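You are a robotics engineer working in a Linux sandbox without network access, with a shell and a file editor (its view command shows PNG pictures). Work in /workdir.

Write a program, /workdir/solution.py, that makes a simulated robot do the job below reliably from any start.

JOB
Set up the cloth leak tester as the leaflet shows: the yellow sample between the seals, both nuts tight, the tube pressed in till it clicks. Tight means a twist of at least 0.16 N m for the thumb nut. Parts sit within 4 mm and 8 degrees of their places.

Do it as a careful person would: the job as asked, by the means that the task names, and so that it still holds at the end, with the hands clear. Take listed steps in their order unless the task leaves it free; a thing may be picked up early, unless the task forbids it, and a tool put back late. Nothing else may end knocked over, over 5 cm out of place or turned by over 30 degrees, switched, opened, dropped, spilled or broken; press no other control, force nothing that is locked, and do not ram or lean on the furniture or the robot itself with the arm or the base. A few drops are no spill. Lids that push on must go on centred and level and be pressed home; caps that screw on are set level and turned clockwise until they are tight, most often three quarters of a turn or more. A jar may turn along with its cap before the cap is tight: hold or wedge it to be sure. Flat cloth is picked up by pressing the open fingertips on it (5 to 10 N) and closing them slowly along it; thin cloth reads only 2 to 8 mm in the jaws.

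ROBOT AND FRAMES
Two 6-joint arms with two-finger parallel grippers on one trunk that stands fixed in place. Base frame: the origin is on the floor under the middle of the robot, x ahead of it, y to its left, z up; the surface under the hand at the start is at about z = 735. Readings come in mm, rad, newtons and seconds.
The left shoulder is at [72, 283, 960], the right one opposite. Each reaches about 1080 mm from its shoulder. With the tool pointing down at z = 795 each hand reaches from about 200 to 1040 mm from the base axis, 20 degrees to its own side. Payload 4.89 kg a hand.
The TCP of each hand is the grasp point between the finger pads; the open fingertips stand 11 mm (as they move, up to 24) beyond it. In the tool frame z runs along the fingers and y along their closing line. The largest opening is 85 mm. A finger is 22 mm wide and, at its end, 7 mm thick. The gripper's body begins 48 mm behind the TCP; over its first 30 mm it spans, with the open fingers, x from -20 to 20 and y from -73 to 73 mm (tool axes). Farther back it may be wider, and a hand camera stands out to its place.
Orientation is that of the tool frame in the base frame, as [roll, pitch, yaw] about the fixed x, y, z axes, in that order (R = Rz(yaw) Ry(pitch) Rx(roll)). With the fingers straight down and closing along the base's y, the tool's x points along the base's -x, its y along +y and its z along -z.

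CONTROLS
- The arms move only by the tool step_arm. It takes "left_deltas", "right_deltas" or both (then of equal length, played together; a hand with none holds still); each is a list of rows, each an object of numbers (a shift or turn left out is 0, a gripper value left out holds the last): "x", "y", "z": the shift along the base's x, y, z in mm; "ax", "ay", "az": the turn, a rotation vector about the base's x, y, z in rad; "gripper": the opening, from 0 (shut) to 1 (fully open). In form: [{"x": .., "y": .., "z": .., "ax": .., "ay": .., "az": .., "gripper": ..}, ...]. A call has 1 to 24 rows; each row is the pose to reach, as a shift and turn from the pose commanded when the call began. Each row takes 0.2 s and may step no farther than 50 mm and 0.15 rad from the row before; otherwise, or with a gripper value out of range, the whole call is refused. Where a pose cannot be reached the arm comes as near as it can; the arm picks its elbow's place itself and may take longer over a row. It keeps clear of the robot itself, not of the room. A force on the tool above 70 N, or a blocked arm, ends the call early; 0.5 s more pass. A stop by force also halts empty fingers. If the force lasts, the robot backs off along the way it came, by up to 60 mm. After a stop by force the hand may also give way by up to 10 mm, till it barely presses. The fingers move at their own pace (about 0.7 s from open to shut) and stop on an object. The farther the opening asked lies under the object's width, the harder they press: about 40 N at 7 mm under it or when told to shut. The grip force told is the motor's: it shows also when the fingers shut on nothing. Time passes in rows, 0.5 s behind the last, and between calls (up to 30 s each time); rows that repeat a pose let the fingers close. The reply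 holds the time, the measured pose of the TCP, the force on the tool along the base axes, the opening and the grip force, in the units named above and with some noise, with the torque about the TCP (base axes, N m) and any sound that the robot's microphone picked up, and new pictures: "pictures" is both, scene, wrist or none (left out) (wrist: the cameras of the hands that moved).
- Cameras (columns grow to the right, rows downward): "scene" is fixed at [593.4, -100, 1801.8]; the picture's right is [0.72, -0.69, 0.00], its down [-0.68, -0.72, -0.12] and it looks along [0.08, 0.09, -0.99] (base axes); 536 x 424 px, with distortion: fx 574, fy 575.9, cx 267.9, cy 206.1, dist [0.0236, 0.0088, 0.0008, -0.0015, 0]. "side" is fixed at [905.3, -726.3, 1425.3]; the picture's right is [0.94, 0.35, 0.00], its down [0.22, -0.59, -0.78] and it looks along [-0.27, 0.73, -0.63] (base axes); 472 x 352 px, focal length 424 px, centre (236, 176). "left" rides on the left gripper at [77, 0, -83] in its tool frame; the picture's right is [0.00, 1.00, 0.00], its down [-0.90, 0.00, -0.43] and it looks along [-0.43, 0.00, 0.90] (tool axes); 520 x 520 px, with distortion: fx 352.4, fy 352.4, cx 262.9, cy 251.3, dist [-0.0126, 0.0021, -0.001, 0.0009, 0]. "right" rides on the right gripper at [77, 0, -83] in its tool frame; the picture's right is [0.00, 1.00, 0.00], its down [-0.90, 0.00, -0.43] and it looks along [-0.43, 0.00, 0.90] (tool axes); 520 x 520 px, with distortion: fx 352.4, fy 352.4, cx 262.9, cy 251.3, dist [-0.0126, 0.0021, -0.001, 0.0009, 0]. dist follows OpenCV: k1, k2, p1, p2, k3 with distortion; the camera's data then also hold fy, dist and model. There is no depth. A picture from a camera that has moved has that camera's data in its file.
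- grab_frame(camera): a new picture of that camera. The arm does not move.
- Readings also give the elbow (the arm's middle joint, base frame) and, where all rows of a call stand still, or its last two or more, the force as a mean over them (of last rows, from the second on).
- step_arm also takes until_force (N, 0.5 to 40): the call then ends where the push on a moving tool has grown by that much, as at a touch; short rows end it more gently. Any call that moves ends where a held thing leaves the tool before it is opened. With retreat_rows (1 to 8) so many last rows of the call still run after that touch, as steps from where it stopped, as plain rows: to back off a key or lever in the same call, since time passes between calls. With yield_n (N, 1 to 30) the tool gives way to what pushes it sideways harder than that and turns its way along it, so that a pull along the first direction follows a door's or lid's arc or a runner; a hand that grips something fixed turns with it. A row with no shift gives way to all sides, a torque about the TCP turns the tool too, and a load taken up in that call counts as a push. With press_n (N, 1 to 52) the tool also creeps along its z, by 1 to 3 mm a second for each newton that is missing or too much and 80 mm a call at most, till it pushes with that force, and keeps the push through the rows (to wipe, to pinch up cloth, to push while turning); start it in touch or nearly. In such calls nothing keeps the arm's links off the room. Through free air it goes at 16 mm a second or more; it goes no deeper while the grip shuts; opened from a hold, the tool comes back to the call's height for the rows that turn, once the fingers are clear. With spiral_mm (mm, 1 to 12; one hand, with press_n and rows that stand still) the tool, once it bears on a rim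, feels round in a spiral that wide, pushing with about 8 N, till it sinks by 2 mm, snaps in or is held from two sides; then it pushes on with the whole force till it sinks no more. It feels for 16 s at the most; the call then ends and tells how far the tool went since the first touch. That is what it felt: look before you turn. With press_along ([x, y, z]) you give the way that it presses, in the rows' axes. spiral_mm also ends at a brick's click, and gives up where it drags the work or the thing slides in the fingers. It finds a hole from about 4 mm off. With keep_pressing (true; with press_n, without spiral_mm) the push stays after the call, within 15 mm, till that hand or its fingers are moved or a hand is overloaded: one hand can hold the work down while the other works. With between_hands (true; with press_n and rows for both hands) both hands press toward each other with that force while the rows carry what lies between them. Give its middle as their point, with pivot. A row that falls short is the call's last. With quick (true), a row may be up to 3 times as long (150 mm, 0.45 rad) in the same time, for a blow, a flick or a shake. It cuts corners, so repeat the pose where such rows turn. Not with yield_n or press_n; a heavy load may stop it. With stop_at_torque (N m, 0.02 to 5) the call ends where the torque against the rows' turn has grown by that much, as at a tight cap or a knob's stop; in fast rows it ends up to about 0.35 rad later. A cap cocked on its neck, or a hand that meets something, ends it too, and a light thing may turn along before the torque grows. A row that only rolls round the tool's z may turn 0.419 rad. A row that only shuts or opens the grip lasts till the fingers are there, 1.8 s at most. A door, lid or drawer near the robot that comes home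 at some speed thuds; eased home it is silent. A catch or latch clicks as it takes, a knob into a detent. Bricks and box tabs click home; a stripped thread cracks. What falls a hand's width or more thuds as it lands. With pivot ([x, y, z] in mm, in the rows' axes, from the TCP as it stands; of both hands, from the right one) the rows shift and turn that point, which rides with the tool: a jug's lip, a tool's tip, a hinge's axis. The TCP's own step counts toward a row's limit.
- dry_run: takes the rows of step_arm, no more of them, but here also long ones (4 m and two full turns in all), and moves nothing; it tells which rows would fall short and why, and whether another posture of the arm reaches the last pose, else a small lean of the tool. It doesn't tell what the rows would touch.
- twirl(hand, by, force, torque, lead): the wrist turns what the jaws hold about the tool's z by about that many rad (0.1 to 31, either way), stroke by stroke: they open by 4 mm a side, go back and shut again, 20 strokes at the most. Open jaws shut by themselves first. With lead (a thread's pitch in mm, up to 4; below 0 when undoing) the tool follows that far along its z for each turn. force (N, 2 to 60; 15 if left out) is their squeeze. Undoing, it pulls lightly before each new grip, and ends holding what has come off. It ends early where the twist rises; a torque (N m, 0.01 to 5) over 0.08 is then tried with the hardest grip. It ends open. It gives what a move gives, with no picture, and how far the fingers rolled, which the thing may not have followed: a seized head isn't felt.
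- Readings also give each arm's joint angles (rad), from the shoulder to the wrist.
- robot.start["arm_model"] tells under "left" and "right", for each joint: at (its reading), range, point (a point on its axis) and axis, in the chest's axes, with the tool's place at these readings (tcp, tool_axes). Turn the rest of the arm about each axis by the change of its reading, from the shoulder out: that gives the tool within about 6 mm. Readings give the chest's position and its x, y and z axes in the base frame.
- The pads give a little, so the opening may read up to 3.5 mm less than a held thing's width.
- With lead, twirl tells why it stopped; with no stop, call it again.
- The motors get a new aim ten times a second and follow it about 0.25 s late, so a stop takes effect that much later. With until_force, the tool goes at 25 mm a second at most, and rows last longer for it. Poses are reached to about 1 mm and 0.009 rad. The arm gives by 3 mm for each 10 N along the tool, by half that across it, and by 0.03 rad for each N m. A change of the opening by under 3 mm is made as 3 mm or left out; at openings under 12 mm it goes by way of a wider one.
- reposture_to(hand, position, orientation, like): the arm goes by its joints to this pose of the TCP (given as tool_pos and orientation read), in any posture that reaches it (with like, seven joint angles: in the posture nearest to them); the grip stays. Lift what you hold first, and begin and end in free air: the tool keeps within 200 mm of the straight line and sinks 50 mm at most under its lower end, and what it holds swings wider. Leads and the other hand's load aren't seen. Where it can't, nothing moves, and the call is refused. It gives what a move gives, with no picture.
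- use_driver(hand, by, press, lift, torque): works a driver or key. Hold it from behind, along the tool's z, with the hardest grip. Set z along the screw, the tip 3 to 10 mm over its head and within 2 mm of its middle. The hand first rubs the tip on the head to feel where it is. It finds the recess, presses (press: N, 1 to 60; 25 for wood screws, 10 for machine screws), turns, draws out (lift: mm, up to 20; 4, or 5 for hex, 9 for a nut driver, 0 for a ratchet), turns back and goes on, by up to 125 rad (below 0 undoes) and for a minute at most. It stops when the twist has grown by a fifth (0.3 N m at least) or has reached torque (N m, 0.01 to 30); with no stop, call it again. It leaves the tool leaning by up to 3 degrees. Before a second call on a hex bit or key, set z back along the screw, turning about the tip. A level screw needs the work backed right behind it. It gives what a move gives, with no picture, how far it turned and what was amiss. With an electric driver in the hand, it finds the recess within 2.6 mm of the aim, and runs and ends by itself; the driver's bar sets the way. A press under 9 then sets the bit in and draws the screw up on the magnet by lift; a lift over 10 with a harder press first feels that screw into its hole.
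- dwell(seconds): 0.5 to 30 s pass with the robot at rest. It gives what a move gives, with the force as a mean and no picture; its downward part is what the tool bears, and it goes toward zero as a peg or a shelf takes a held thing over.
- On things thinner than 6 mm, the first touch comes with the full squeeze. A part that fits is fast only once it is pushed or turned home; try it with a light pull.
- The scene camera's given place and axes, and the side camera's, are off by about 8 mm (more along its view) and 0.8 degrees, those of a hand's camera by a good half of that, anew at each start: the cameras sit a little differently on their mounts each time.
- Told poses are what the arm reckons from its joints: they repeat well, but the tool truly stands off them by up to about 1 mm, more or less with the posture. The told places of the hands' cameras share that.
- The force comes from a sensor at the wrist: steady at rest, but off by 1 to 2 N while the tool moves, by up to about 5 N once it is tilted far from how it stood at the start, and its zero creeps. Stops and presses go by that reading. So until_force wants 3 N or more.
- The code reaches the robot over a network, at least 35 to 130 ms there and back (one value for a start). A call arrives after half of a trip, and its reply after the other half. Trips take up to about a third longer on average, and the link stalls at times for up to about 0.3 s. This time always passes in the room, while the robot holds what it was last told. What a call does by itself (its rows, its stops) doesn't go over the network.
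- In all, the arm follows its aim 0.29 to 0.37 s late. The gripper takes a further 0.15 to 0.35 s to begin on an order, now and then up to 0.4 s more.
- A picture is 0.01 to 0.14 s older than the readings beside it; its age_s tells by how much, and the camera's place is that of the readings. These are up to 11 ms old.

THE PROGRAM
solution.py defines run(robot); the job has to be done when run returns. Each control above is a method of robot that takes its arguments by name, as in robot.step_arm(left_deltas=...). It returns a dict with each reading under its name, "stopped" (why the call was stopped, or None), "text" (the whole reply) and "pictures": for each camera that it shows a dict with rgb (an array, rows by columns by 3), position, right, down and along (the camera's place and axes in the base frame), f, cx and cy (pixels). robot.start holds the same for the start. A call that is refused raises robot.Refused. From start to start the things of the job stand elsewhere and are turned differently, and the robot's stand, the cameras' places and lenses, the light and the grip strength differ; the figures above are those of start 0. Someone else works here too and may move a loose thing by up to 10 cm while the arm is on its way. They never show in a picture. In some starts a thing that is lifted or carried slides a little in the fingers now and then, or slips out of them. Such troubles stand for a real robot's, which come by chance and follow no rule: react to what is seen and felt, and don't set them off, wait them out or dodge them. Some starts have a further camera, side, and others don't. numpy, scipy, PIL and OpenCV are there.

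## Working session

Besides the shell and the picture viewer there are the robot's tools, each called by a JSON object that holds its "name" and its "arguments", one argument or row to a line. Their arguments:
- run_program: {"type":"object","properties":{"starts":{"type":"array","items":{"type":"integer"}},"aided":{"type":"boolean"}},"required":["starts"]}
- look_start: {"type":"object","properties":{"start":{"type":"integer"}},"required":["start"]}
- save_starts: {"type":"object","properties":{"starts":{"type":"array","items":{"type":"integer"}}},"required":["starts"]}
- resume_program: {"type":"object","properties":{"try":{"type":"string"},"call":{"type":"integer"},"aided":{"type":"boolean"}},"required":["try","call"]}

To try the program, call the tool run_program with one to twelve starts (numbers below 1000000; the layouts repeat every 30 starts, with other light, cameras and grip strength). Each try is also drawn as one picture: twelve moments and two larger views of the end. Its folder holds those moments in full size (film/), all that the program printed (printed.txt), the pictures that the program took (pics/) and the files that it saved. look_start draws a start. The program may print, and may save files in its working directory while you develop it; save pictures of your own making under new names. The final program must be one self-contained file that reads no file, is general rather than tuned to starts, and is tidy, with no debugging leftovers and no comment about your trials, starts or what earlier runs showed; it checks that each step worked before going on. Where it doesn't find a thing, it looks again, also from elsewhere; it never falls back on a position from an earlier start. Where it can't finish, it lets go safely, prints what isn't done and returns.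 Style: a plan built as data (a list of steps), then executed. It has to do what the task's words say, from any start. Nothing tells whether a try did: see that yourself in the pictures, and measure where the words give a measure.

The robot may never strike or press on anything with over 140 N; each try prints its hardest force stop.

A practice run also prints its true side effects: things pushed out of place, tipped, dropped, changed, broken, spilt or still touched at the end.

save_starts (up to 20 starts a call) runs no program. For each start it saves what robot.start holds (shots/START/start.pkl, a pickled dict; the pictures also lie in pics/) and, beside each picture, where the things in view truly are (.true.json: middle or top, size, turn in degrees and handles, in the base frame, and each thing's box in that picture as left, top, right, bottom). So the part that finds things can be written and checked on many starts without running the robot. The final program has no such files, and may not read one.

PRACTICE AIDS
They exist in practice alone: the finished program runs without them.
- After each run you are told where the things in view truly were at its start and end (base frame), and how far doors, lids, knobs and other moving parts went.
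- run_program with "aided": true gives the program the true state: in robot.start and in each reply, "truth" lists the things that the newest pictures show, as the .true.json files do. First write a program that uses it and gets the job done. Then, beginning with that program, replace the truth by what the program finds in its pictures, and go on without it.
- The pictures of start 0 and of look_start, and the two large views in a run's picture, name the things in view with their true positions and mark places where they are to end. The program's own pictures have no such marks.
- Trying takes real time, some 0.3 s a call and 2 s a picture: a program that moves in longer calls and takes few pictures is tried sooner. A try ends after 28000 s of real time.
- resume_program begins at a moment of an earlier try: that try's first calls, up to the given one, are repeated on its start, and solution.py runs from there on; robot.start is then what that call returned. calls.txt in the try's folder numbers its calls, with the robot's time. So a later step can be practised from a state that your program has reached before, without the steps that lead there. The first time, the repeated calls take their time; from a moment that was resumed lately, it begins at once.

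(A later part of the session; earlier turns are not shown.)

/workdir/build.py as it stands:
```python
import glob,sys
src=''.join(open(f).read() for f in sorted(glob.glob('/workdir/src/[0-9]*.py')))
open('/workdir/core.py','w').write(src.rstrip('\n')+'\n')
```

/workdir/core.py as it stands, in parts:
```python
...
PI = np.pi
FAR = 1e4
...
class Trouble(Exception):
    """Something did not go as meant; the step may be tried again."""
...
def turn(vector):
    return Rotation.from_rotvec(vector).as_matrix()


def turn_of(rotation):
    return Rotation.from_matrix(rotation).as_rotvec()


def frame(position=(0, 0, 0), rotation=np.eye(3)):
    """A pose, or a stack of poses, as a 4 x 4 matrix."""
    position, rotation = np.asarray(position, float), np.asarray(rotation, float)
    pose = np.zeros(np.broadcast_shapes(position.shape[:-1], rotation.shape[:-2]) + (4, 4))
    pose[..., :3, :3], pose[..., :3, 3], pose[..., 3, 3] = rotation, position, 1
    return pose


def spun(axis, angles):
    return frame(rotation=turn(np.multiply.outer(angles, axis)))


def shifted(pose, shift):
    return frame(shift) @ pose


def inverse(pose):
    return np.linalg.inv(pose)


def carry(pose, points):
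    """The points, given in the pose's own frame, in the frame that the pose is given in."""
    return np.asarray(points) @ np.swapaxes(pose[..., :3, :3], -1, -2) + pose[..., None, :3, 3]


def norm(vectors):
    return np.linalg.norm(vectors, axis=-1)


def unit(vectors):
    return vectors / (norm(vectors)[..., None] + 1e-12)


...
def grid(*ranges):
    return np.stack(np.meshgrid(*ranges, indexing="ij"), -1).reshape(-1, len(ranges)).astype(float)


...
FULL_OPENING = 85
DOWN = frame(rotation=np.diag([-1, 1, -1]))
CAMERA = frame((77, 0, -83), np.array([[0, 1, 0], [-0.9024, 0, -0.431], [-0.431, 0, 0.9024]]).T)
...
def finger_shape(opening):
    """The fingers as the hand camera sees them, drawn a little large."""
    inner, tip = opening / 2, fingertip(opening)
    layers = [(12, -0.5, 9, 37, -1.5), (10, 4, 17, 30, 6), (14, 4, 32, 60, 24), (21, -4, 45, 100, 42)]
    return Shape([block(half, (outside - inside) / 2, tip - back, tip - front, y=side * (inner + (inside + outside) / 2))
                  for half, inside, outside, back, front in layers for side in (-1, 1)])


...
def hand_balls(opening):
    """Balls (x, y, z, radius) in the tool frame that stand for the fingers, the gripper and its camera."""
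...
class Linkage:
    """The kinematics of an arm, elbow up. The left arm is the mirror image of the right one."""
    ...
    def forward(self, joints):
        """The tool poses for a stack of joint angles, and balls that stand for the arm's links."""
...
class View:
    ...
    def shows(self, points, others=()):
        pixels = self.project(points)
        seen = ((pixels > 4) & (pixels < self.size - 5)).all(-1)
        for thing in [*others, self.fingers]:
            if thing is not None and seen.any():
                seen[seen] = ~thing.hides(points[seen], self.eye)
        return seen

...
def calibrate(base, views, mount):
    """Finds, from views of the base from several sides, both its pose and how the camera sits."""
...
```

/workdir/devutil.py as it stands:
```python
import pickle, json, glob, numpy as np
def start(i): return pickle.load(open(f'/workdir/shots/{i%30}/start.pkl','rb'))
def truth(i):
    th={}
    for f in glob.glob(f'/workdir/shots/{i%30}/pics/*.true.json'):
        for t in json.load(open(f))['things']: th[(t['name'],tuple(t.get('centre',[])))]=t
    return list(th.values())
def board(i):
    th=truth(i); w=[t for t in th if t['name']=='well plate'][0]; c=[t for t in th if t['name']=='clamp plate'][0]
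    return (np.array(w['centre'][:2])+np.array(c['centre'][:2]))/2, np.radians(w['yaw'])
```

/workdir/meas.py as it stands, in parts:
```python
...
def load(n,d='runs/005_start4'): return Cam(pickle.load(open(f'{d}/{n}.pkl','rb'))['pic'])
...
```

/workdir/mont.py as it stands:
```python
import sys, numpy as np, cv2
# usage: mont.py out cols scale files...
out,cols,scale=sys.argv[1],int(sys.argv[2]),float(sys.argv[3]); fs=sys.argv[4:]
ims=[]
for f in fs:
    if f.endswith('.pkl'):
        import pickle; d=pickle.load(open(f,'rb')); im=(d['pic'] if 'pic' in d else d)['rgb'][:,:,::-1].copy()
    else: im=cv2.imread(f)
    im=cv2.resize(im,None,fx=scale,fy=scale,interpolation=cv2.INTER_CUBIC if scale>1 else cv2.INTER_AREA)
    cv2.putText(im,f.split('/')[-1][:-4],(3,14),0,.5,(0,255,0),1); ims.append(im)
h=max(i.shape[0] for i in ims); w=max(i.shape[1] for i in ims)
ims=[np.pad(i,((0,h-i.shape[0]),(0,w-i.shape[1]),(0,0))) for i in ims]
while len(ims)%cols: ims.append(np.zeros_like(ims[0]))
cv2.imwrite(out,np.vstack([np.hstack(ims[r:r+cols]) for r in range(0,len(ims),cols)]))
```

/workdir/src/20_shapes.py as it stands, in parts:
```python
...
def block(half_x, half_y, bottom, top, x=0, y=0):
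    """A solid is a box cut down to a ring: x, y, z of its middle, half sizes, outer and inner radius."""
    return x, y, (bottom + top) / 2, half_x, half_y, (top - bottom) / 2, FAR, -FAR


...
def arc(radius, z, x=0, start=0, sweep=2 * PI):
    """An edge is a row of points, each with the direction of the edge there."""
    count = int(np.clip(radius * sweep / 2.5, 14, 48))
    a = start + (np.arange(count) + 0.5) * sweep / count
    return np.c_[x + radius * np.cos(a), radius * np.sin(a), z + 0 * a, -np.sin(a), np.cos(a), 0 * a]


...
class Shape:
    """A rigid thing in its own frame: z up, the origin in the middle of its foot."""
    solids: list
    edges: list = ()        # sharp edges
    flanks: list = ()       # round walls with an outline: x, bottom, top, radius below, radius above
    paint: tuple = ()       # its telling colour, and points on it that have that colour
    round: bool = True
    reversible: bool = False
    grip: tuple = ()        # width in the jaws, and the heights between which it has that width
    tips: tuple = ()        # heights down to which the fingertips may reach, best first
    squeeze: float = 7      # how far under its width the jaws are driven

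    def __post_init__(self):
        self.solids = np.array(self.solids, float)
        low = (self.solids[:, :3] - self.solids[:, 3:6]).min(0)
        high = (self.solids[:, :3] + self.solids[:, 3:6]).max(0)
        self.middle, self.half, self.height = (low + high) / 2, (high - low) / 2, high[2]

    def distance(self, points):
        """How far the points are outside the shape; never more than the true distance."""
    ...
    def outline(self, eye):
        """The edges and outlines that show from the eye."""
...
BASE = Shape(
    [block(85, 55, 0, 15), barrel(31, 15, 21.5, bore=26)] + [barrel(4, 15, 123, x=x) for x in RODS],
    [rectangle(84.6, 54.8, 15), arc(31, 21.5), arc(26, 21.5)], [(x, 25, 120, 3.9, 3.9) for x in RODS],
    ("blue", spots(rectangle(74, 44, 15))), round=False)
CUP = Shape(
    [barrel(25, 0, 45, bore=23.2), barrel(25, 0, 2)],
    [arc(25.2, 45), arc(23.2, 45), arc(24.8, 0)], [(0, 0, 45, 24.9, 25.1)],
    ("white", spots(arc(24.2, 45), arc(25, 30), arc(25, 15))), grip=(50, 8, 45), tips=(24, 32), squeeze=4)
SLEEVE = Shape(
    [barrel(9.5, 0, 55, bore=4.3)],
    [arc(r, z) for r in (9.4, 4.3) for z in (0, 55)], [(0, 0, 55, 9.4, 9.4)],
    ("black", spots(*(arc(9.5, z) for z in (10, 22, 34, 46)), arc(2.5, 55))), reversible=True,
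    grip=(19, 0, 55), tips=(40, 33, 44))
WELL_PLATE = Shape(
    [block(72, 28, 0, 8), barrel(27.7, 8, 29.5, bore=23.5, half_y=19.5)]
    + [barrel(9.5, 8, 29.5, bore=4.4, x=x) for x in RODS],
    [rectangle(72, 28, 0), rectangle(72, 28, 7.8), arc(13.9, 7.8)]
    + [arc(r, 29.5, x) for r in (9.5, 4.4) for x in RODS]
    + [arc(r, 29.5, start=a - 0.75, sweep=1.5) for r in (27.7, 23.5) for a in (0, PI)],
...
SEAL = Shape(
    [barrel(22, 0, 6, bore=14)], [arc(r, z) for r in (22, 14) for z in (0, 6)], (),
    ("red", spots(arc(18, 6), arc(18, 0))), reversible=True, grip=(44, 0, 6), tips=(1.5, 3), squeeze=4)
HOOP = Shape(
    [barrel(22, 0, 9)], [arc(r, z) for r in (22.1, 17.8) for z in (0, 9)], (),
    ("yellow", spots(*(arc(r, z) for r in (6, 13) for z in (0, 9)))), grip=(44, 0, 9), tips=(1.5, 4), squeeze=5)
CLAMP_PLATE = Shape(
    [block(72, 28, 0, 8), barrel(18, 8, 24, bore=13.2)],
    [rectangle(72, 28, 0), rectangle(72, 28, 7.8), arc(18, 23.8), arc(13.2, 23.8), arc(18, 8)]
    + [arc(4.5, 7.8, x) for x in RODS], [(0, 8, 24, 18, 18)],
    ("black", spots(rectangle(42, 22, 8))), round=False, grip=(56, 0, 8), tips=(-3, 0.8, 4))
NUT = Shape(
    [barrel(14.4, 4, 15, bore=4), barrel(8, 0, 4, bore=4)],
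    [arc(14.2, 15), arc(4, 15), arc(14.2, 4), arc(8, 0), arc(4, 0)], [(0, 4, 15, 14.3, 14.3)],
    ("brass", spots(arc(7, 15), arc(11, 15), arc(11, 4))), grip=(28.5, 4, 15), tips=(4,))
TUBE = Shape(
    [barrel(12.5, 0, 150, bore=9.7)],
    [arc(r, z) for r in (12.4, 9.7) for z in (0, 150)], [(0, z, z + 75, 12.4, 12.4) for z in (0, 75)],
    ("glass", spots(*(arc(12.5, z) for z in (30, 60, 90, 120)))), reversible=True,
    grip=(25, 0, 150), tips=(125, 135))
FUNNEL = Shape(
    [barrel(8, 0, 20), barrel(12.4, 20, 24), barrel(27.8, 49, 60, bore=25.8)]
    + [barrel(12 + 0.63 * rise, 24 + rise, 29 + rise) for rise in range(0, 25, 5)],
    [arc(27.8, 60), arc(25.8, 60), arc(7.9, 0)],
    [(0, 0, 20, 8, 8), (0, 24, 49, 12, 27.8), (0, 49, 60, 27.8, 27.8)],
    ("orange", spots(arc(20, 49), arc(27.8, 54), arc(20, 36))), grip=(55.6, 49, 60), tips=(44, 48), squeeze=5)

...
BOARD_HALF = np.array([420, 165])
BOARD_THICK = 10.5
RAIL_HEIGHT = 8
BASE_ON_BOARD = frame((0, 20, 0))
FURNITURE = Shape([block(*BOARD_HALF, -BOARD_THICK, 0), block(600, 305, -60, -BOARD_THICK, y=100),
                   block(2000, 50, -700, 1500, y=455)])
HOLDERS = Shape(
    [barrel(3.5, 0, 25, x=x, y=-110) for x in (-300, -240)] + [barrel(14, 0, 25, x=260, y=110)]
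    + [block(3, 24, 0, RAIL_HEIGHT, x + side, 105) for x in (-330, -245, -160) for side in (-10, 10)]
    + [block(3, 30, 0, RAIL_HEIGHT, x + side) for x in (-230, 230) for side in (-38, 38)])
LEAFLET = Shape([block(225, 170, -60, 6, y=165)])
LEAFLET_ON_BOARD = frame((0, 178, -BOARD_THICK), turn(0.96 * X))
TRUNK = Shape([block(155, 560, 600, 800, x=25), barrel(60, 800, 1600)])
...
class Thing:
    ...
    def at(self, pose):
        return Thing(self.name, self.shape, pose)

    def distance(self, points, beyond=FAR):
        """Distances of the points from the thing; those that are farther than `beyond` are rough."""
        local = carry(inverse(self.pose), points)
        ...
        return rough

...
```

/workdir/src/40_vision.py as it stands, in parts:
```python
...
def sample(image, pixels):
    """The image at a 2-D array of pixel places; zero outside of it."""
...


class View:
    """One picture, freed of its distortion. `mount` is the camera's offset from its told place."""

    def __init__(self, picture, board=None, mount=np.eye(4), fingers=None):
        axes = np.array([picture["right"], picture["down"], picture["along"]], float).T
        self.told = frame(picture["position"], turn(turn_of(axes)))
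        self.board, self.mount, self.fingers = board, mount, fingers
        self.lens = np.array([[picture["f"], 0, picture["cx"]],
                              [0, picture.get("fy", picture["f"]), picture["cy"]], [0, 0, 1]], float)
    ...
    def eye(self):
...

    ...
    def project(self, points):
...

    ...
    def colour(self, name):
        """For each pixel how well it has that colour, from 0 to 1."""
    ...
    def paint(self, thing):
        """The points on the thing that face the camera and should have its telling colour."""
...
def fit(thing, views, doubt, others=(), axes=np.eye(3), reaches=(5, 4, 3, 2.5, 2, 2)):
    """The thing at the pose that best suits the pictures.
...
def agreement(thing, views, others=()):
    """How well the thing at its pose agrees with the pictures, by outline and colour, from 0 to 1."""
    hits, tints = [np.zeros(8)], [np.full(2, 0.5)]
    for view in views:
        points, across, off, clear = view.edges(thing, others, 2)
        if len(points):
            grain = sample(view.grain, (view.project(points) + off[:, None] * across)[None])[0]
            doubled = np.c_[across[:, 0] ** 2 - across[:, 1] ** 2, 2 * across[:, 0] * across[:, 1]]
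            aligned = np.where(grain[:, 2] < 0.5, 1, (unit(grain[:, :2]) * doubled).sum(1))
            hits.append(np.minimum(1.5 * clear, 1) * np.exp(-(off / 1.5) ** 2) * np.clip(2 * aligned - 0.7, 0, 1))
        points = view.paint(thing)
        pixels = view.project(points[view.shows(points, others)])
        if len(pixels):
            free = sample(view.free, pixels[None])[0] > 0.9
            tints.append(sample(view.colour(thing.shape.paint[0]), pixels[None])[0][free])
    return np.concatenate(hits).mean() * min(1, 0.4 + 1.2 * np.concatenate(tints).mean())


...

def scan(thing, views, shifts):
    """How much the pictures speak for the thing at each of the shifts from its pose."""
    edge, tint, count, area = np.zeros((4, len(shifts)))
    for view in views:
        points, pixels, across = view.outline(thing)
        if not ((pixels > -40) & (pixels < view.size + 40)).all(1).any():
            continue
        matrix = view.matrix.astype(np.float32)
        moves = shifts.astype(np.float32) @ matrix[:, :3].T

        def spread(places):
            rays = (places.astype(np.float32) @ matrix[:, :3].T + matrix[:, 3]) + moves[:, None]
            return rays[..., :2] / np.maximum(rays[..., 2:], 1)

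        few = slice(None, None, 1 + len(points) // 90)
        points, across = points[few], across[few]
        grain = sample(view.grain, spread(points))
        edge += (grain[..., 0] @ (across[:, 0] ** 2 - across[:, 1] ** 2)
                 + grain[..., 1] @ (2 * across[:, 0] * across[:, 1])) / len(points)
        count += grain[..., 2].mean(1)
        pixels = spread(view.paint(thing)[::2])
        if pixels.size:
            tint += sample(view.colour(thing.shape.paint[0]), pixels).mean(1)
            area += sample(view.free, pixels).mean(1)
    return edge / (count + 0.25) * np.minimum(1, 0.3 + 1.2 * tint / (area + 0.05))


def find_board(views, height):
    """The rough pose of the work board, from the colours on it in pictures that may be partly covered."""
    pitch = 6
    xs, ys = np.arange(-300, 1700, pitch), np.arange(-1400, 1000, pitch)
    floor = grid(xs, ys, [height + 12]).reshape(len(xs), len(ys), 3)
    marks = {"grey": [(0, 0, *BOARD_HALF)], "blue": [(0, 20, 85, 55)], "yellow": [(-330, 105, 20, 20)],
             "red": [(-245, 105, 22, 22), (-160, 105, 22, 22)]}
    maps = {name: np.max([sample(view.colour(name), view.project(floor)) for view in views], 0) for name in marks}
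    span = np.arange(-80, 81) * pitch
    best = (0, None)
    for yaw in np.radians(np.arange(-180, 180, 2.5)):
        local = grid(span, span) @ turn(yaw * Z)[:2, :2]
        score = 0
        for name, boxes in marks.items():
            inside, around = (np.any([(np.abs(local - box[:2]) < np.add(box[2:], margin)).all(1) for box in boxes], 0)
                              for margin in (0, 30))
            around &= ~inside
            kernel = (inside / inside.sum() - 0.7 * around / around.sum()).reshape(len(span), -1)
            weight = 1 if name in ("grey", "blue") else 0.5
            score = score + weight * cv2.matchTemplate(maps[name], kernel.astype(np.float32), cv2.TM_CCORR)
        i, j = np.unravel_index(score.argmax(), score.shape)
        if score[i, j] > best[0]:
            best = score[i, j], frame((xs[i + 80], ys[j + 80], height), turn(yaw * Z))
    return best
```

```bash
cd /workdir/src && python3 - <<'E'
import re
s=open('20_shapes.py').read()
s=s.replace('''    reversible: bool = False
''','''    reversible: bool = False
    fallen: tuple = ()      # tilts at which it comes to rest when it is not upright
''')
s=s.replace('''grip=(50, 8, 45), tips=(24, 32), squeeze=4)''','''fallen=(PI / 2, PI),
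    grip=(50, 8, 45), tips=(24, 32), squeeze=4)''')
s=s.replace('''reversible=True,
    grip=(19, 0, 55)''','''reversible=True,
    fallen=(PI / 2,), grip=(19, 0, 55)''')
s=s.replace('''for z in (0, 9)))), grip=(44, 0, 9), tips=(1.5, 4), squeeze=5)''','''for z in (0, 9)))), reversible=True,
    grip=(44, 0, 9), tips=(1.5, 4), squeeze=5)''')
s=s.replace('''arc(11, 4))), grip=(28.5, 4, 15), tips=(4,))''','''arc(11, 4))), fallen=(PI, PI / 2),
    grip=(28.5, 4, 15), tips=(4,))''')
s=s.replace('''reversible=True,
    grip=(25, 0, 150)''','''reversible=True,
    fallen=(PI / 2,), grip=(25, 0, 150)''')
s=s.replace('''arc(20, 36))), grip=(55.6, 49, 60), tips=(44, 48), squeeze=5)''','''arc(20, 36))), fallen=(1.19, PI),
    grip=(55.6, 49, 60), tips=(44, 48), squeeze=5)''')
open('20_shapes.py','w').write(s)
s=open('40_vision.py').read()
a=s.index('def scan('); b=s.index('def find_board')
s=s[:a]+'''def scan(thing, views, shifts):
    """How much the pictures speak for the thing at each of the shifts from its pose."""
    def spread(view, points, moves):
        matrix = view.matrix.astype(np.float32)
        rays = np.float32(points) @ matrix[:, :3].T + matrix[:, 3] + (np.float32(moves) @ matrix[:, :3].T)[:, None]
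        return rays[..., :2] / np.maximum(rays[..., 2:], 1)

    views = [view for view in views if (np.abs(view.project(thing.middle) - view.size / 2) < view.size * 0.7).all()]
    edge, tint, count, area = np.zeros((4, len(shifts)))
    for view in views:
        points = view.paint(thing)
        if len(points):
            pixels = spread(view, points[::1 + len(points) // 16], shifts)
            tint += sample(view.colour(thing.shape.paint[0]), pixels).mean(1)
            area += sample(view.free, pixels).mean(1)
    tint /= area + 0.05
    likely = tint > 0.15
    for view in views if likely.any() else ():
        points, _, across = view.outline(thing)
        few = slice(None, None, 1 + len(points) // 90)
        grain = sample(view.grain, spread(view, points[few], shifts[likely]))
        edge[likely] += (grain[..., :2] * doubled(across[few])).sum(2).mean(1)
        count[likely] += grain[..., 2].mean(1)
    return edge / (count + 0.25) * np.minimum(1, 0.3 + 1.2 * tint)


'''+s[b:]
s=s.replace('''            doubled = np.c_[across[:, 0] ** 2 - across[:, 1] ** 2, 2 * across[:, 0] * across[:, 1]]
''','').replace("* doubled).sum(1))","* doubled(across)).sum(1))")
s=s.replace('''class View:''','''def doubled(directions):
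    """Directions at twice their angle, so that opposite ones come out the same."""
    x, y = directions.T
    return np.c_[x * x - y * y, 2 * x * y]


class View:''')
open('40_vision.py','w').write(s)
E
cat > 50_world.py <<'E'
# ------------------------------------------------------------------------- what is where, as known

SURE = 0.5          # agreement with the pictures from which on a thing counts as found
RESTING = (4, 4, 0.6, 0.006, 0.006, 0.1)
LEANING = (5, 5, 5, 0.25, 0.25, 0.25)


class World:
    """The furniture and the last seen poses of the loose things."""

    def __init__(self):
        self.board = np.eye(4)
        self.things = {}
        self.headroom = 165     # height over the board up to which unseen things may stand

    @property
    def base(self):
        return self.things["base"]

    @property
    def fixtures(self):
        return [Thing("furniture", FURNITURE, self.board), Thing("holders", HOLDERS, self.board),
                Thing("leaflet", LEAFLET, self.board @ LEAFLET_ON_BOARD), Thing("trunk", TRUNK, np.eye(4))]

    def others(self, name=None):
        return [thing for thing in self.things.values() if thing.name != name]

    def spot(self, x, y, z=0):
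        return carry(self.board, [(x, y, z)])[0]

    def ground(self, points):
        """The height of the board or the table under the points."""
        on_board = (np.abs(carry(inverse(self.board), points)[:, :2]) < BOARD_HALF).all(1)
        return self.board[2, 3] - BOARD_THICK * ~on_board

    def is_vacant(self, thing):
        """Whether the thing would stand clear of all else that is known."""
        points = np.vstack([carry(thing.pose, thing.shape.hull), thing.middle])
        return all(other.distance(points, 5).min() > -3.5 and norm(other.middle - thing.middle) > 4
                   for other in self.others(thing.name) + self.fixtures[2:])

    def refine(self, thing, views, reaches=(5, 4, 3, 2.5, 2, 2)):
        """The thing fitted as it rests; or leaning on something, where that suits the pictures better."""
        others = self.others(thing.name)
        resting = fit(thing, views, RESTING, others, reaches=reaches)
        leaning = fit(thing, views, LEANING, others, reaches=(8, 6, 5) + tuple(reaches))
        return leaning if leaning.match > resting.match + 0.07 else resting

    def search(self, name, shape, views, around=None, radius=0, any_way=False, tile=60):
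        """Looks for a thing all over the table, or near a point. Gives the best guess, if there is one."""
        pitch = min(norm(view.eye - self.spot(0, 0) if around is None else view.eye - around) / view.lens[0, 0]
                    for view in views) * 1.5
        pitch = np.clip(pitch, 0.8, 2.2)
        tiles = carry(self.board, grid(np.arange(-540, 541, tile), np.arange(-190, 291, tile), [0]))
        if around is not None:
            steps = np.arange(-(radius // tile + 1), radius // tile + 1.5) * tile
            tiles = around + grid(steps, steps, [0])
        offsets = grid(*[np.arange(-tile / 2, tile / 2, pitch)] * 2, [0])
        guesses = []
        for rest in self.rests(shape, any_way):
            for middle in tiles:
                places = middle + offsets
                if around is not None:
                    places = places[norm(places[:, :2] - around[:2]) < radius]
                if len(places):
                    places[:, 2] = self.ground(places)
                    thing = Thing(name, shape, shifted(rest, places.mean(0)))
                    score = scan(thing, views, places - places.mean(0))
                    guesses.append((score.max(), thing.at(shifted(rest, places[score.argmax()]))))
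        guesses = [thing for score, thing in sorted(guesses, key=lambda guess: -guess[0])[:40] if score > 0.12]
        fitted = [self.refine(thing, views) for thing in [thing for thing in guesses if self.is_vacant(thing)][:5]]
        return max(filter(self.is_vacant, fitted), key=lambda thing: thing.match, default=None)

    def rests(self, shape, any_way):
        """The ways in which a shape may rest, with its middle over the origin."""
        for tilt in (0,) + (shape.fallen if any_way else ()):
            level = tilt in (0, PI)
            turns = 1 if level and (shape.round or not any_way) else 18 if level or shape.reversible else 30
            sweep = PI if level or shape.reversible else 2 * PI
            for yaw in np.arange(turns) * sweep / turns:
                pose = frame(rotation=self.board[:3, :3]) @ spun(Z, yaw) @ spun(Y, tilt) @ frame(-shape.middle)
                foot = carry(pose, shape.hull)[:, 2].min() if tilt else -shape.middle[2]
                for lift in (0, RAIL_HEIGHT) if shape.half[2] < shape.half[0] / 3 else (0,):
                    yield shifted(pose, (lift - foot) * Z)


E
cat > 60_arm.py <<'E'
# ------------------------------------------------------------------------------------------ motion

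TUCKED = np.array([0, -0.5, 1.9, 1.4, PI / 2, 0])
PARKED = TUCKED - (PI / 2, 0, 0, 0, 0, 0)


def pointing(yaw, tilt=0):
    """Fingers down and leaning by `tilt` toward the heading `yaw`, with the camera behind them."""
    return spun(Z, yaw) @ spun(Y, -tilt) @ DOWN


def blend(start, end, shares):
    shares = np.asarray(shares)[:, None]
    rotation = turn(shares * turn_of(end[:3, :3] @ start[:3, :3].T)) @ start[:3, :3]
    return frame(start[:3, 3] + shares * (end[:3, 3] - start[:3, 3]), rotation)


def eased(length):
    """Shares of a way of so many full rows, with gentle first and last rows."""
    speeds = np.ones(int(np.ceil(length)) + 2)
    speeds[[0, -2, -1]] = 0.5, 0.5, 0.2
    speeds = np.r_[speeds, [0.15]]
    return np.cumsum(speeds) / speeds.sum()


class Arm:
    """One arm with its gripper and camera. Every move starts from the pose that was last measured."""

    def __init__(self, robot, side, world):
        self.robot, self.side, self.world = robot, side, world
        self.reply = robot.start
        self.linkage = Linkage(robot.start["arm_model"][side], np.array(robot.start["chest position"]))
        self.mount = np.eye(4)
        self.load = None        # the thing in the fingers, with its pose in the tool frame

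    def read(self, name):
        return np.array(self.reply[f"{self.side}_{name}"], float)

    @property
    def pose(self):
        return frame(self.read("tool_pos"), Rotation.from_euler("xyz", self.read("orientation")).as_matrix())

    @property
    def joints(self):
        return np.delete(self.read("joint angles"), 2)

    @property
    def opening(self):
        return int(np.clip(np.round(self.read("width")), 0, FULL_OPENING))

    def command(self, control, **arguments):
        try:
            self.reply = getattr(self.robot, control)(**arguments)
        except self.robot.Refused as refusal:
            raise Trouble(f"{control} was refused: {refusal}") from refusal
        return self.reply

    def rows(self, poses, opening=None):
        here, rows = self.pose, []
        for pose in poses:
            change = np.r_[pose[:3, 3] - here[:3, 3], turn_of(pose[:3, :3] @ here[:3, :3].T)]
            rows.append(dict(zip(("x", "y", "z", "ax", "ay", "az"), map(float, change))))
            if opening is not None:
                rows[-1]["gripper"] = float(np.clip(opening / FULL_OPENING, 0, 1))
        return {f"{self.side}_deltas": rows}

    def play(self, poses, opening=None, **options):
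        """Runs through the poses. Tells why it stopped early, if it did."""
        for part in np.array_split(poses, -(-len(poses) // 22)):
            if self.command("step_arm", **self.rows(part, opening), **options)["stopped"]:
                return self.reply["stopped"]
            if "press_n" not in options and norm(self.pose[:3, 3] - part[-1][:3, 3]) > 9:
                return "the arm fell short"
        return None

    def glide(self, pose, pace=25, opening=None, **options):
        """Goes straight to the pose, by at most `pace` mm a row. Tells why it stopped early, if it did."""
        here = self.pose
        length = max(norm(pose[:3, 3] - here[:3, 3]) / pace, norm(turn_of(pose[:3, :3] @ here[:3, :3].T)) / 0.1)
        return self.play(blend(here, pose, eased(length)), opening, **options)

    def set_jaws(self, opening):
        self.play([self.pose] * 3, opening)

    def look(self):
        picture = self.robot.grab_frame(camera=self.side)["pictures"][self.side]
        return View(picture, self.world.board, self.mount, Thing("fingers", finger_shape(self.opening), self.pose))

    def clearance(self, joints, opening, obstacles, load=None):
        """For each row of joint angles, the smallest gap from arm, hand and load to the obstacles."""
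        tools, centres, radii = self.linkage.forward(joints)
        balls = hand_balls(int(opening))
        if load is not None:
            hull = carry(load.pose, load.shape.hull)
            balls = np.vstack([balls, np.c_[hull, np.zeros(len(hull))]])
        centres, radii = np.concatenate([centres, carry(tools, balls[:, :3])], 1), np.r_[radii, balls[:, 3]]
        return np.min([(thing.distance(centres, radii + 30) - radii).min(1) for thing in obstacles], 0)

    def raised(self, joints, height):
        """Joint angles with the hand at least that high, drawn in as far as its reach demands."""
        pose = self.linkage.forward(joints[None])[0][0]
        inward = unit((np.diag(self.linkage.mirror)[:3] * self.linkage.origin - pose[:3, 3]) * (1, 1, 0))
        shifts = max(height - pose[2, 3], 0) * Z + np.arange(0, 300, 20)[:, None] * inward
        choices, within = self.linkage.joints(shifted(pose, shifts))
        return choices[within.argmax()] if within.any() else joints

    def travel(self, goal, opening=None):
        """Goes through free air to a tool pose or to joint angles, round whatever is known to be there."""
        if goal.ndim == 2:
            (goal,), (within,) = self.linkage.joints(goal[None])
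            if not within:
                raise Trouble("a pose is out of reach")
        start, top = self.linkage.joints(self.pose[None])[0][0], self.world.board[2, 3]
        routes = [[start, goal]]
        routes += [[start, self.raised(start, top + up), self.raised(goal, top + up), goal] for up in range(150, 451, 50)]
        routes += [[start, self.raised(start, top + 250), TUCKED + start * (1, 0, 0, 0, 0, 1),
                    TUCKED + goal * (1, 0, 0, 0, 0, 1), self.raised(goal, top + 250), goal]]
        unseen = Thing("unseen", Shape([block(560, 230, 0, self.world.headroom, y=20)]), self.world.board)
        obstacles = self.world.fixtures + self.world.others() + [unseen]
        best = (-FAR, None)
        for route in routes:
            path = np.vstack([np.linspace(a, b, 2 + int(np.abs(a - b).max() / 0.02)) for a, b in zip(route, route[1:])])
            gaps = self.clearance(path, max(self.opening, opening or 0), obstacles, self.load)
            gone = np.r_[0, np.cumsum(np.abs(np.diff(path, axis=0)).max(1))]
            wanted = np.minimum(20, np.minimum(gaps[0] - 1 + 40 * gone, gaps[-1] - 1 + 40 * (gone[-1] - gone)))
            best = max(best, ((gaps - wanted).min(), path), key=lambda pair: pair[0])
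            if best[0] >= 0:
                break
        if best[0] < -12:
            raise Trouble("there is no clear way for the arm")
        poses = self.linkage.forward(best[1])[0]
        turns = norm(turn_of(poses[1:, :3, :3] @ poses[:-1, :3, :3].transpose(0, 2, 1)))
        pace = 42 if self.load is None else 30
        lengths = np.r_[0, np.cumsum(np.maximum(norm(np.diff(poses[:, :3, 3], axis=0)) / pace, turns / 0.125) + 1e-9)]
        path = np.stack([np.interp(eased(lengths[-1]) * lengths[-1], lengths, angles) for angles in best[1].T], 1)
        stopped = self.play(self.linkage.forward(path)[0], opening)
        if stopped:
            raise Trouble(f"the arm was stopped on its way: {stopped}")

    def view_from(self, target, distance, wish):
        """Takes a picture of the target, with the tool turned as nearly as wished as it can be."""
        tools = pointing(*grid(np.radians(np.arange(0, 360, 10)), np.radians(np.arange(-40, 51, 5))).T)
        tools[:, :3, 3] = target - carry(tools @ CAMERA, [distance * unit(np.array([0, -0.15, 1]))])[:, 0]
        joints, within = self.linkage.joints(tools)
        costs = norm(turn_of(tools[:, :3, :3] @ wish[:3, :3].T)) + 0.02 * np.abs(joints - self.joints).max(1)
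        choices = [i for i in np.argsort(costs) if within[i]][:150]
        if choices:
            gaps = self.clearance(joints[choices], FULL_OPENING, self.world.fixtures + self.world.others())
            for i in np.array(choices)[gaps > 25]:
                if self.can_go(tools[i]):
                    self.travel(joints[i], None if self.load else FULL_OPENING)
                    return self.look()
        raise Trouble("the camera cannot be brought to look there")

    def can_go(self, pose):
        return True


E
cat > 70_job.py <<'E'
PARTS = {"well plate": WELL_PLATE, "clamp plate": CLAMP_PLATE, "seal 1": SEAL, "seal 2": SEAL, "hoop": HOOP,
         "tube": TUBE, "funnel": FUNNEL, "cup": CUP, "nut 1": NUT, "nut 2": NUT, "sleeve 1": SLEEVE, "sleeve 2": SLEEVE}
E
cd /workdir; python3 build.py; cat > solution.py <<'E'
import sys; sys.path.insert(0,'/workdir')
from core import *
import core, pickle, time
def run(robot):
    shots=[]
    old=Arm.look
    def look(self):
        pic=self.robot.grab_frame(camera=self.side)["pictures"][self.side]
        shots.append(dict(pic=pic,pose=self.pose,opening=self.opening))
        return View(pic,self.world.board,self.mount,Thing("fingers",finger_shape(self.opening),self.pose))
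    Arm.look=look
    W=World(); sc,W.board=find_board([View(robot.start['pictures']['scene'])],745.5)
    L,A=Arm(robot,'left',W),Arm(robot,'right',W)
    L.travel(PARKED)
    yaw=turn_of(W.board[:3,:3])[2]+PI/2
    try:
        for x in(-360,-120,120,360): A.view_from(W.spot(x,0),480,pointing(yaw))
        W.things['base']=Thing('base',BASE,W.board@BASE_ON_BOARD); W.headroom=155
        for y,t in((0,.4),(1.57,0),(0,-.4),(-1.57,0),(3,0)):
            A.view_from(W.spot(0,20,40),290,pointing(yaw+y,t))
    finally:
        pickle.dump(dict(shots=shots,board=W.board,scene=robot.start['pictures']['scene']),open('shots.pkl','wb'))
    print(A.reply['t'])
E
```

```text
(no output)
```

{"name": "run_program", "arguments": {
  "starts": [1,12,25]
}}

```text
start 1: the program ran to its end; ended at 44 s after 21 calls; force stops 0; side effects: none; picture: runs/006_start1/film.png
truly, at the start (base frame, mm): drip cup middle [574.0, -559.0, 769.0], turned -138.0 degrees; leg sleeve middle [651.0, -210.0, 744.0], turned 94.0 degrees; leg sleeve middle [500.0, -346.0, 773.0], turned 26.0 degrees; well plate middle [445.0, -320.0, 769.0], turned -90.0 degrees; seal ring middle [550.0, -390.0, 757.0], turned -90.0 degrees; seal ring middle [550.0, -305.0, 757.0], turned -90.0 degrees; cloth sample hoop middle [550.0, -220.0, 758.0], turned -90.0 degrees; clamp plate middle [445.0, -780.0, 766.0], turned -90.0 degrees; funnel middle [533.0, -896.0, 776.0], turned 103.0 degrees; thumb nut middle [335.0, -720.0, 753.0], turned -90.0 degrees; thumb nut middle [320.0, -791.0, 753.0], turned 46.0 degrees; sight tube middle [555.0, -720.0, 821.0], turned -90.0 degrees; door lever middle [872.0, 261.0, 1021.0], turned to -0.0 degrees (shut 0.0, open 40.0)
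truly, at the end (base frame, mm): drip cup middle [574.0, -559.0, 769.0], turned -138.0 degrees; leg sleeve middle [651.0, -210.0, 744.0], turned 94.0 degrees; leg sleeve middle [500.0, -346.0, 773.0], turned 26.0 degrees; well plate middle [445.0, -320.0, 769.0], turned -90.0 degrees; seal ring middle [550.0, -390.0, 757.0], turned -90.0 degrees; seal ring middle [550.0, -305.0, 757.0], turned -90.0 degrees; cloth sample hoop middle [550.0, -220.0, 758.0], turned -90.0 degrees; clamp plate middle [445.0, -780.0, 766.0], turned -90.0 degrees; funnel middle [533.0, -896.0, 776.0], turned 103.0 degrees; thumb nut middle [335.0, -720.0, 753.0], turned -90.0 degrees; thumb nut middle [320.0, -791.0, 753.0], turned 46.0 degrees; sight tube middle [555.0, -720.0, 821.0], turned -90.0 degrees; tester base middle [465.0, -550.0, 807.0], turned -90.0 degrees; grey work board middle [445.0, -550.0, 753.0], turned -90.0 degrees; tester leaflet middle [720.0, -550.0, 868.0], turned -90.0 degrees
truly, parts that move: door lever turns from 0 (shut) to 40 (open) degrees: -0 at the start, -0 to -0 on the way, -0 at the end; door turns from 0 (shut) to 100 (open) degrees: 0 at the start, 0 to 0 on the way, 0 at the end
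44.1

start 12: the program ran to its end; ended at 38 s after 19 calls; force stops 0; side effects: none; picture: runs/006_start12/film.png
truly, at the start (base frame, mm): drip cup middle [615.0, -176.0, 764.0], turned 155.0 degrees; leg sleeve middle [541.0, -40.0, 773.0], turned 110.0 degrees; leg sleeve middle [629.0, -93.0, 773.0], turned -48.0 degrees; well plate middle [682.0, 18.0, 769.0], turned -45.0 degrees; seal ring middle [806.0, 42.0, 757.0], turned -45.0 degrees; seal ring middle [746.0, 103.0, 757.0], turned -45.0 degrees; cloth sample hoop middle [686.0, 163.0, 758.0], turned -45.0 degrees; clamp plate middle [1008.0, -308.0, 766.0], turned -45.0 degrees; funnel middle [1119.0, -308.0, 776.0], turned -62.0 degrees; thumb nut middle [887.0, -343.0, 753.0], turned -45.0 degrees; thumb nut middle [937.0, -392.0, 753.0], turned -45.0 degrees; sight tube middle [1043.0, -187.0, 821.0], turned -45.0 degrees; grey work board middle [845.0, -145.0, 753.0], turned -45.0 degrees; tester base middle [859.0, -131.0, 807.0], turned -45.0 degrees
truly, at the end (base frame, mm): drip cup middle [615.0, -176.0, 764.0], turned 155.0 degrees; leg sleeve middle [541.0, -40.0, 773.0], turned 110.0 degrees; leg sleeve middle [629.0, -93.0, 773.0], turned -48.0 degrees; well plate middle [682.0, 18.0, 769.0], turned -45.0 degrees; seal ring middle [806.0, 42.0, 757.0], turned -45.0 degrees; seal ring middle [746.0, 103.0, 757.0], turned -45.0 degrees; cloth sample hoop middle [686.0, 163.0, 758.0], turned -45.0 degrees; clamp plate middle [1008.0, -308.0, 766.0], turned -45.0 degrees; funnel middle [1119.0, -308.0, 776.0], turned -62.0 degrees; thumb nut middle [887.0, -343.0, 753.0], turned -45.0 degrees; thumb nut middle [937.0, -392.0, 753.0], turned -45.0 degrees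; sight tube middle [1043.0, -187.0, 821.0], turned -45.0 degrees; tester base middle [859.0, -131.0, 807.0], turned -45.0 degrees; grey work board middle [845.0, -145.0, 753.0], turned -45.0 degrees; tester leaflet middle [1040.0, 58.0, 868.0], turned -45.0 degrees; door middle [369.0, 935.0, 999.0], turned to 0.0 degrees (shut 0.0, open 100.0)
truly, parts that move: door turns from 0 (shut) to 100 (open) degrees: 0 at the start, 0 to 0 on the way, 0 at the end
38.0

start 25: the program ran to its end; ended at 37 s after 19 calls; force stops 0; side effects: none; picture: runs/006_start25/film.png
truly, at the start (base frame, mm): drip cup middle [591.0, 78.0, 769.0], turned 101.0 degrees; leg sleeve middle [735.0, -62.0, 773.0], turned -117.0 degrees; leg sleeve middle [706.0, 3.0, 773.0], turned -148.0 degrees; well plate middle [612.0, 230.0, 769.0], turned -45.0 degrees; seal ring middle [735.0, 255.0, 757.0], turned -45.0 degrees; seal ring middle [675.0, 315.0, 757.0], turned -45.0 degrees; cloth sample hoop middle [615.0, 375.0, 758.0], turned -45.0 degrees; clamp plate middle [937.0, -95.0, 766.0], turned -45.0 degrees; funnel middle [1061.0, -73.0, 776.0], turned 30.0 degrees; thumb nut middle [793.0, -136.0, 753.0], turned -9.0 degrees; thumb nut middle [852.0, -185.0, 753.0], turned -72.0 degrees; sight tube middle [972.0, 25.0, 821.0], turned -45.0 degrees; tester leaflet middle [951.0, 285.0, 868.0], turned -45.0 degrees
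truly, at the end (base frame, mm): drip cup middle [591.0, 78.0, 769.0], turned 101.0 degrees; leg sleeve middle [735.0, -62.0, 773.0], turned -117.0 degrees; leg sleeve middle [706.0, 3.0, 773.0], turned -148.0 degrees; well plate middle [612.0, 230.0, 769.0], turned -45.0 degrees; seal ring middle [735.0, 255.0, 757.0], turned -45.0 degrees; seal ring middle [675.0, 315.0, 757.0], turned -45.0 degrees; cloth sample hoop middle [615.0, 375.0, 758.0], turned -45.0 degrees; clamp plate middle [937.0, -95.0, 766.0], turned -45.0 degrees; funnel middle [1061.0, -73.0, 776.0], turned 30.0 degrees; thumb nut middle [793.0, -136.0, 753.0], turned -9.0 degrees; thumb nut middle [852.0, -185.0, 753.0], turned -72.0 degrees; sight tube middle [972.0, 25.0, 821.0], turned -45.0 degrees; tester base middle [788.0, 81.0, 807.0], turned -45.0 degrees; grey work board middle [774.0, 67.0, 753.0], turned -45.0 degrees; tester leaflet middle [951.0, 285.0, 868.0], turned -45.0 degrees
36.9
```

```bash
cd /workdir
cat > t2.py <<'E'
import time,sys,pickle,glob,re
from core import *
import devutil as D
NAMES={'well':'well plate','clamp':'clamp plate','seal':'seal ring','hoop':'cloth sample hoop','tube':'sight tube','funnel':'funnel','cup':'drip cup','nut':'thumb nut','sleeve':'leg sleeve'}
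def overlay(v,things):
    im=cv2.resize(np.clip(v.image[:,:,::-1],0,255).astype(np.uint8),None,fx=1.5,fy=1.5,interpolation=cv2.INTER_CUBIC)
    for t in things:
        P,q,_=v.outline(t)
        for p in q[v.shows(P)]: cv2.circle(im,tuple(np.round((p+.5)*1.5-.5).astype(int)),0,(0,255,0),-1)
    return im
for d in sys.argv[1:]:
    i=int(re.search(r'start(\d+)',d).group(1)); S=pickle.load(open(d+'/shots.pkl','rb'))
    W=World(); W.board=S['board'].copy(); mount=np.eye(4)
    V=[View(s['pic'],W.board,mount,Thing('f',finger_shape(s['opening']),s['pose'])) for s in S['shots']]
    t=time.time()
    base=W.search('base',BASE,V[:4],W.spot(0,20),50); m0=base.match
    q=calibrate(base,V[4:],mount); W.things['base']=base; W.board[:]=base.pose@inverse(BASE_ON_BOARD)
    o,a=D.board(i)
    print(i,'base %.2f %.2f'%(m0,q),(W.board[:2,3]-o).round(1),W.board[2,3].round(1),np.degrees(turn_of(W.board[:3,:3])-[0,0,a]).round(2),mount[:3,3].round(1),'%.1fs'%(time.time()-t))
    T=D.truth(i); out=''
    for n,sh in PARTS.items():
        th=W.search(n,sh,V[:4]); tag=''
        if th is None or th.match<SURE:
            tag='(%.2f any)'%(th.match if th else 0); th=W.search(n,sh,V[:4],any_way=True)
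        if th is None: out+=f' {n}:NONE'; continue
        W.things[n]=th
        e=min((np.array(t['centre'])-th.middle for t in T if t['name']==NAMES[n.split()[0]]),key=np.linalg.norm)
        tilt=np.degrees(np.arccos(th.pose[2,2]))
        out+=f" {n.split()[0]}{tag}:{th.match:.2f}/{np.linalg.norm(e):.1f}"+(f'/T{tilt:.0f}' if tilt>2 else '')
    print('  ',out,'%.1fs'%(time.time()-t))
cv2.imwrite('v/a.png',np.vstack([np.hstack([overlay(v,W.things.values()) for v in V[k:k+2]]) for k in(0,2)]))
E
python3 t2.py runs/006_start25 runs/006_start12 runs/006_start1
```

```text
25 base 0.76 0.29 [-3.1 -1. ] 744.9 [-0.22  0.13 -0.62] [ 0.2 -2.   2.6] 0.8s
    well:0.70/3.0 clamp:0.71/2.8 seal:0.71/2.2 seal:0.63/1.5 hoop:0.75/1.4 tube:0.56/2.6 funnel:0.67/1.7 cup:0.59/1.6 nut:0.67/2.2 nut:0.61/2.3 sleeve:0.76/2.4 sleeve:0.75/3.2 15.1s
12 base 0.83 0.83 [-1.1  1. ] 744.2 [-0.31  0.2   0.17] [ 0.7  6.6 -4.3] 0.8s
    well:0.83/3.1 clamp:0.86/3.5 seal:0.78/3.9 seal:0.77/4.0 hoop:0.81/4.0 tube:0.59/3.7 funnel:0.79/3.9 cup(0.46 any):0.48/15.1/T180 nut:0.78/2.8 nut:0.73/1.6 sleeve:0.81/4.0 sleeve:0.78/2.0 41.0s
1 base 0.86 0.74 [ 0.6 -0.9] 745.5 [ 0.01 -0.1  -0.37] [-1.1 -0.1  3. ] 0.9s
    well:0.78/1.2 clamp:0.83/1.5 seal:0.73/1.4 seal:0.72/1.6 hoop:0.58/1.4 tube(0.40 any):0.40/1.8 funnel:0.71/2.4 cup:0.72/2.3 nut:0.81/1.2 nut:0.75/1.0 sleeve:0.84/1.5 sleeve:0.58/27.4/T8 22.9s
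```

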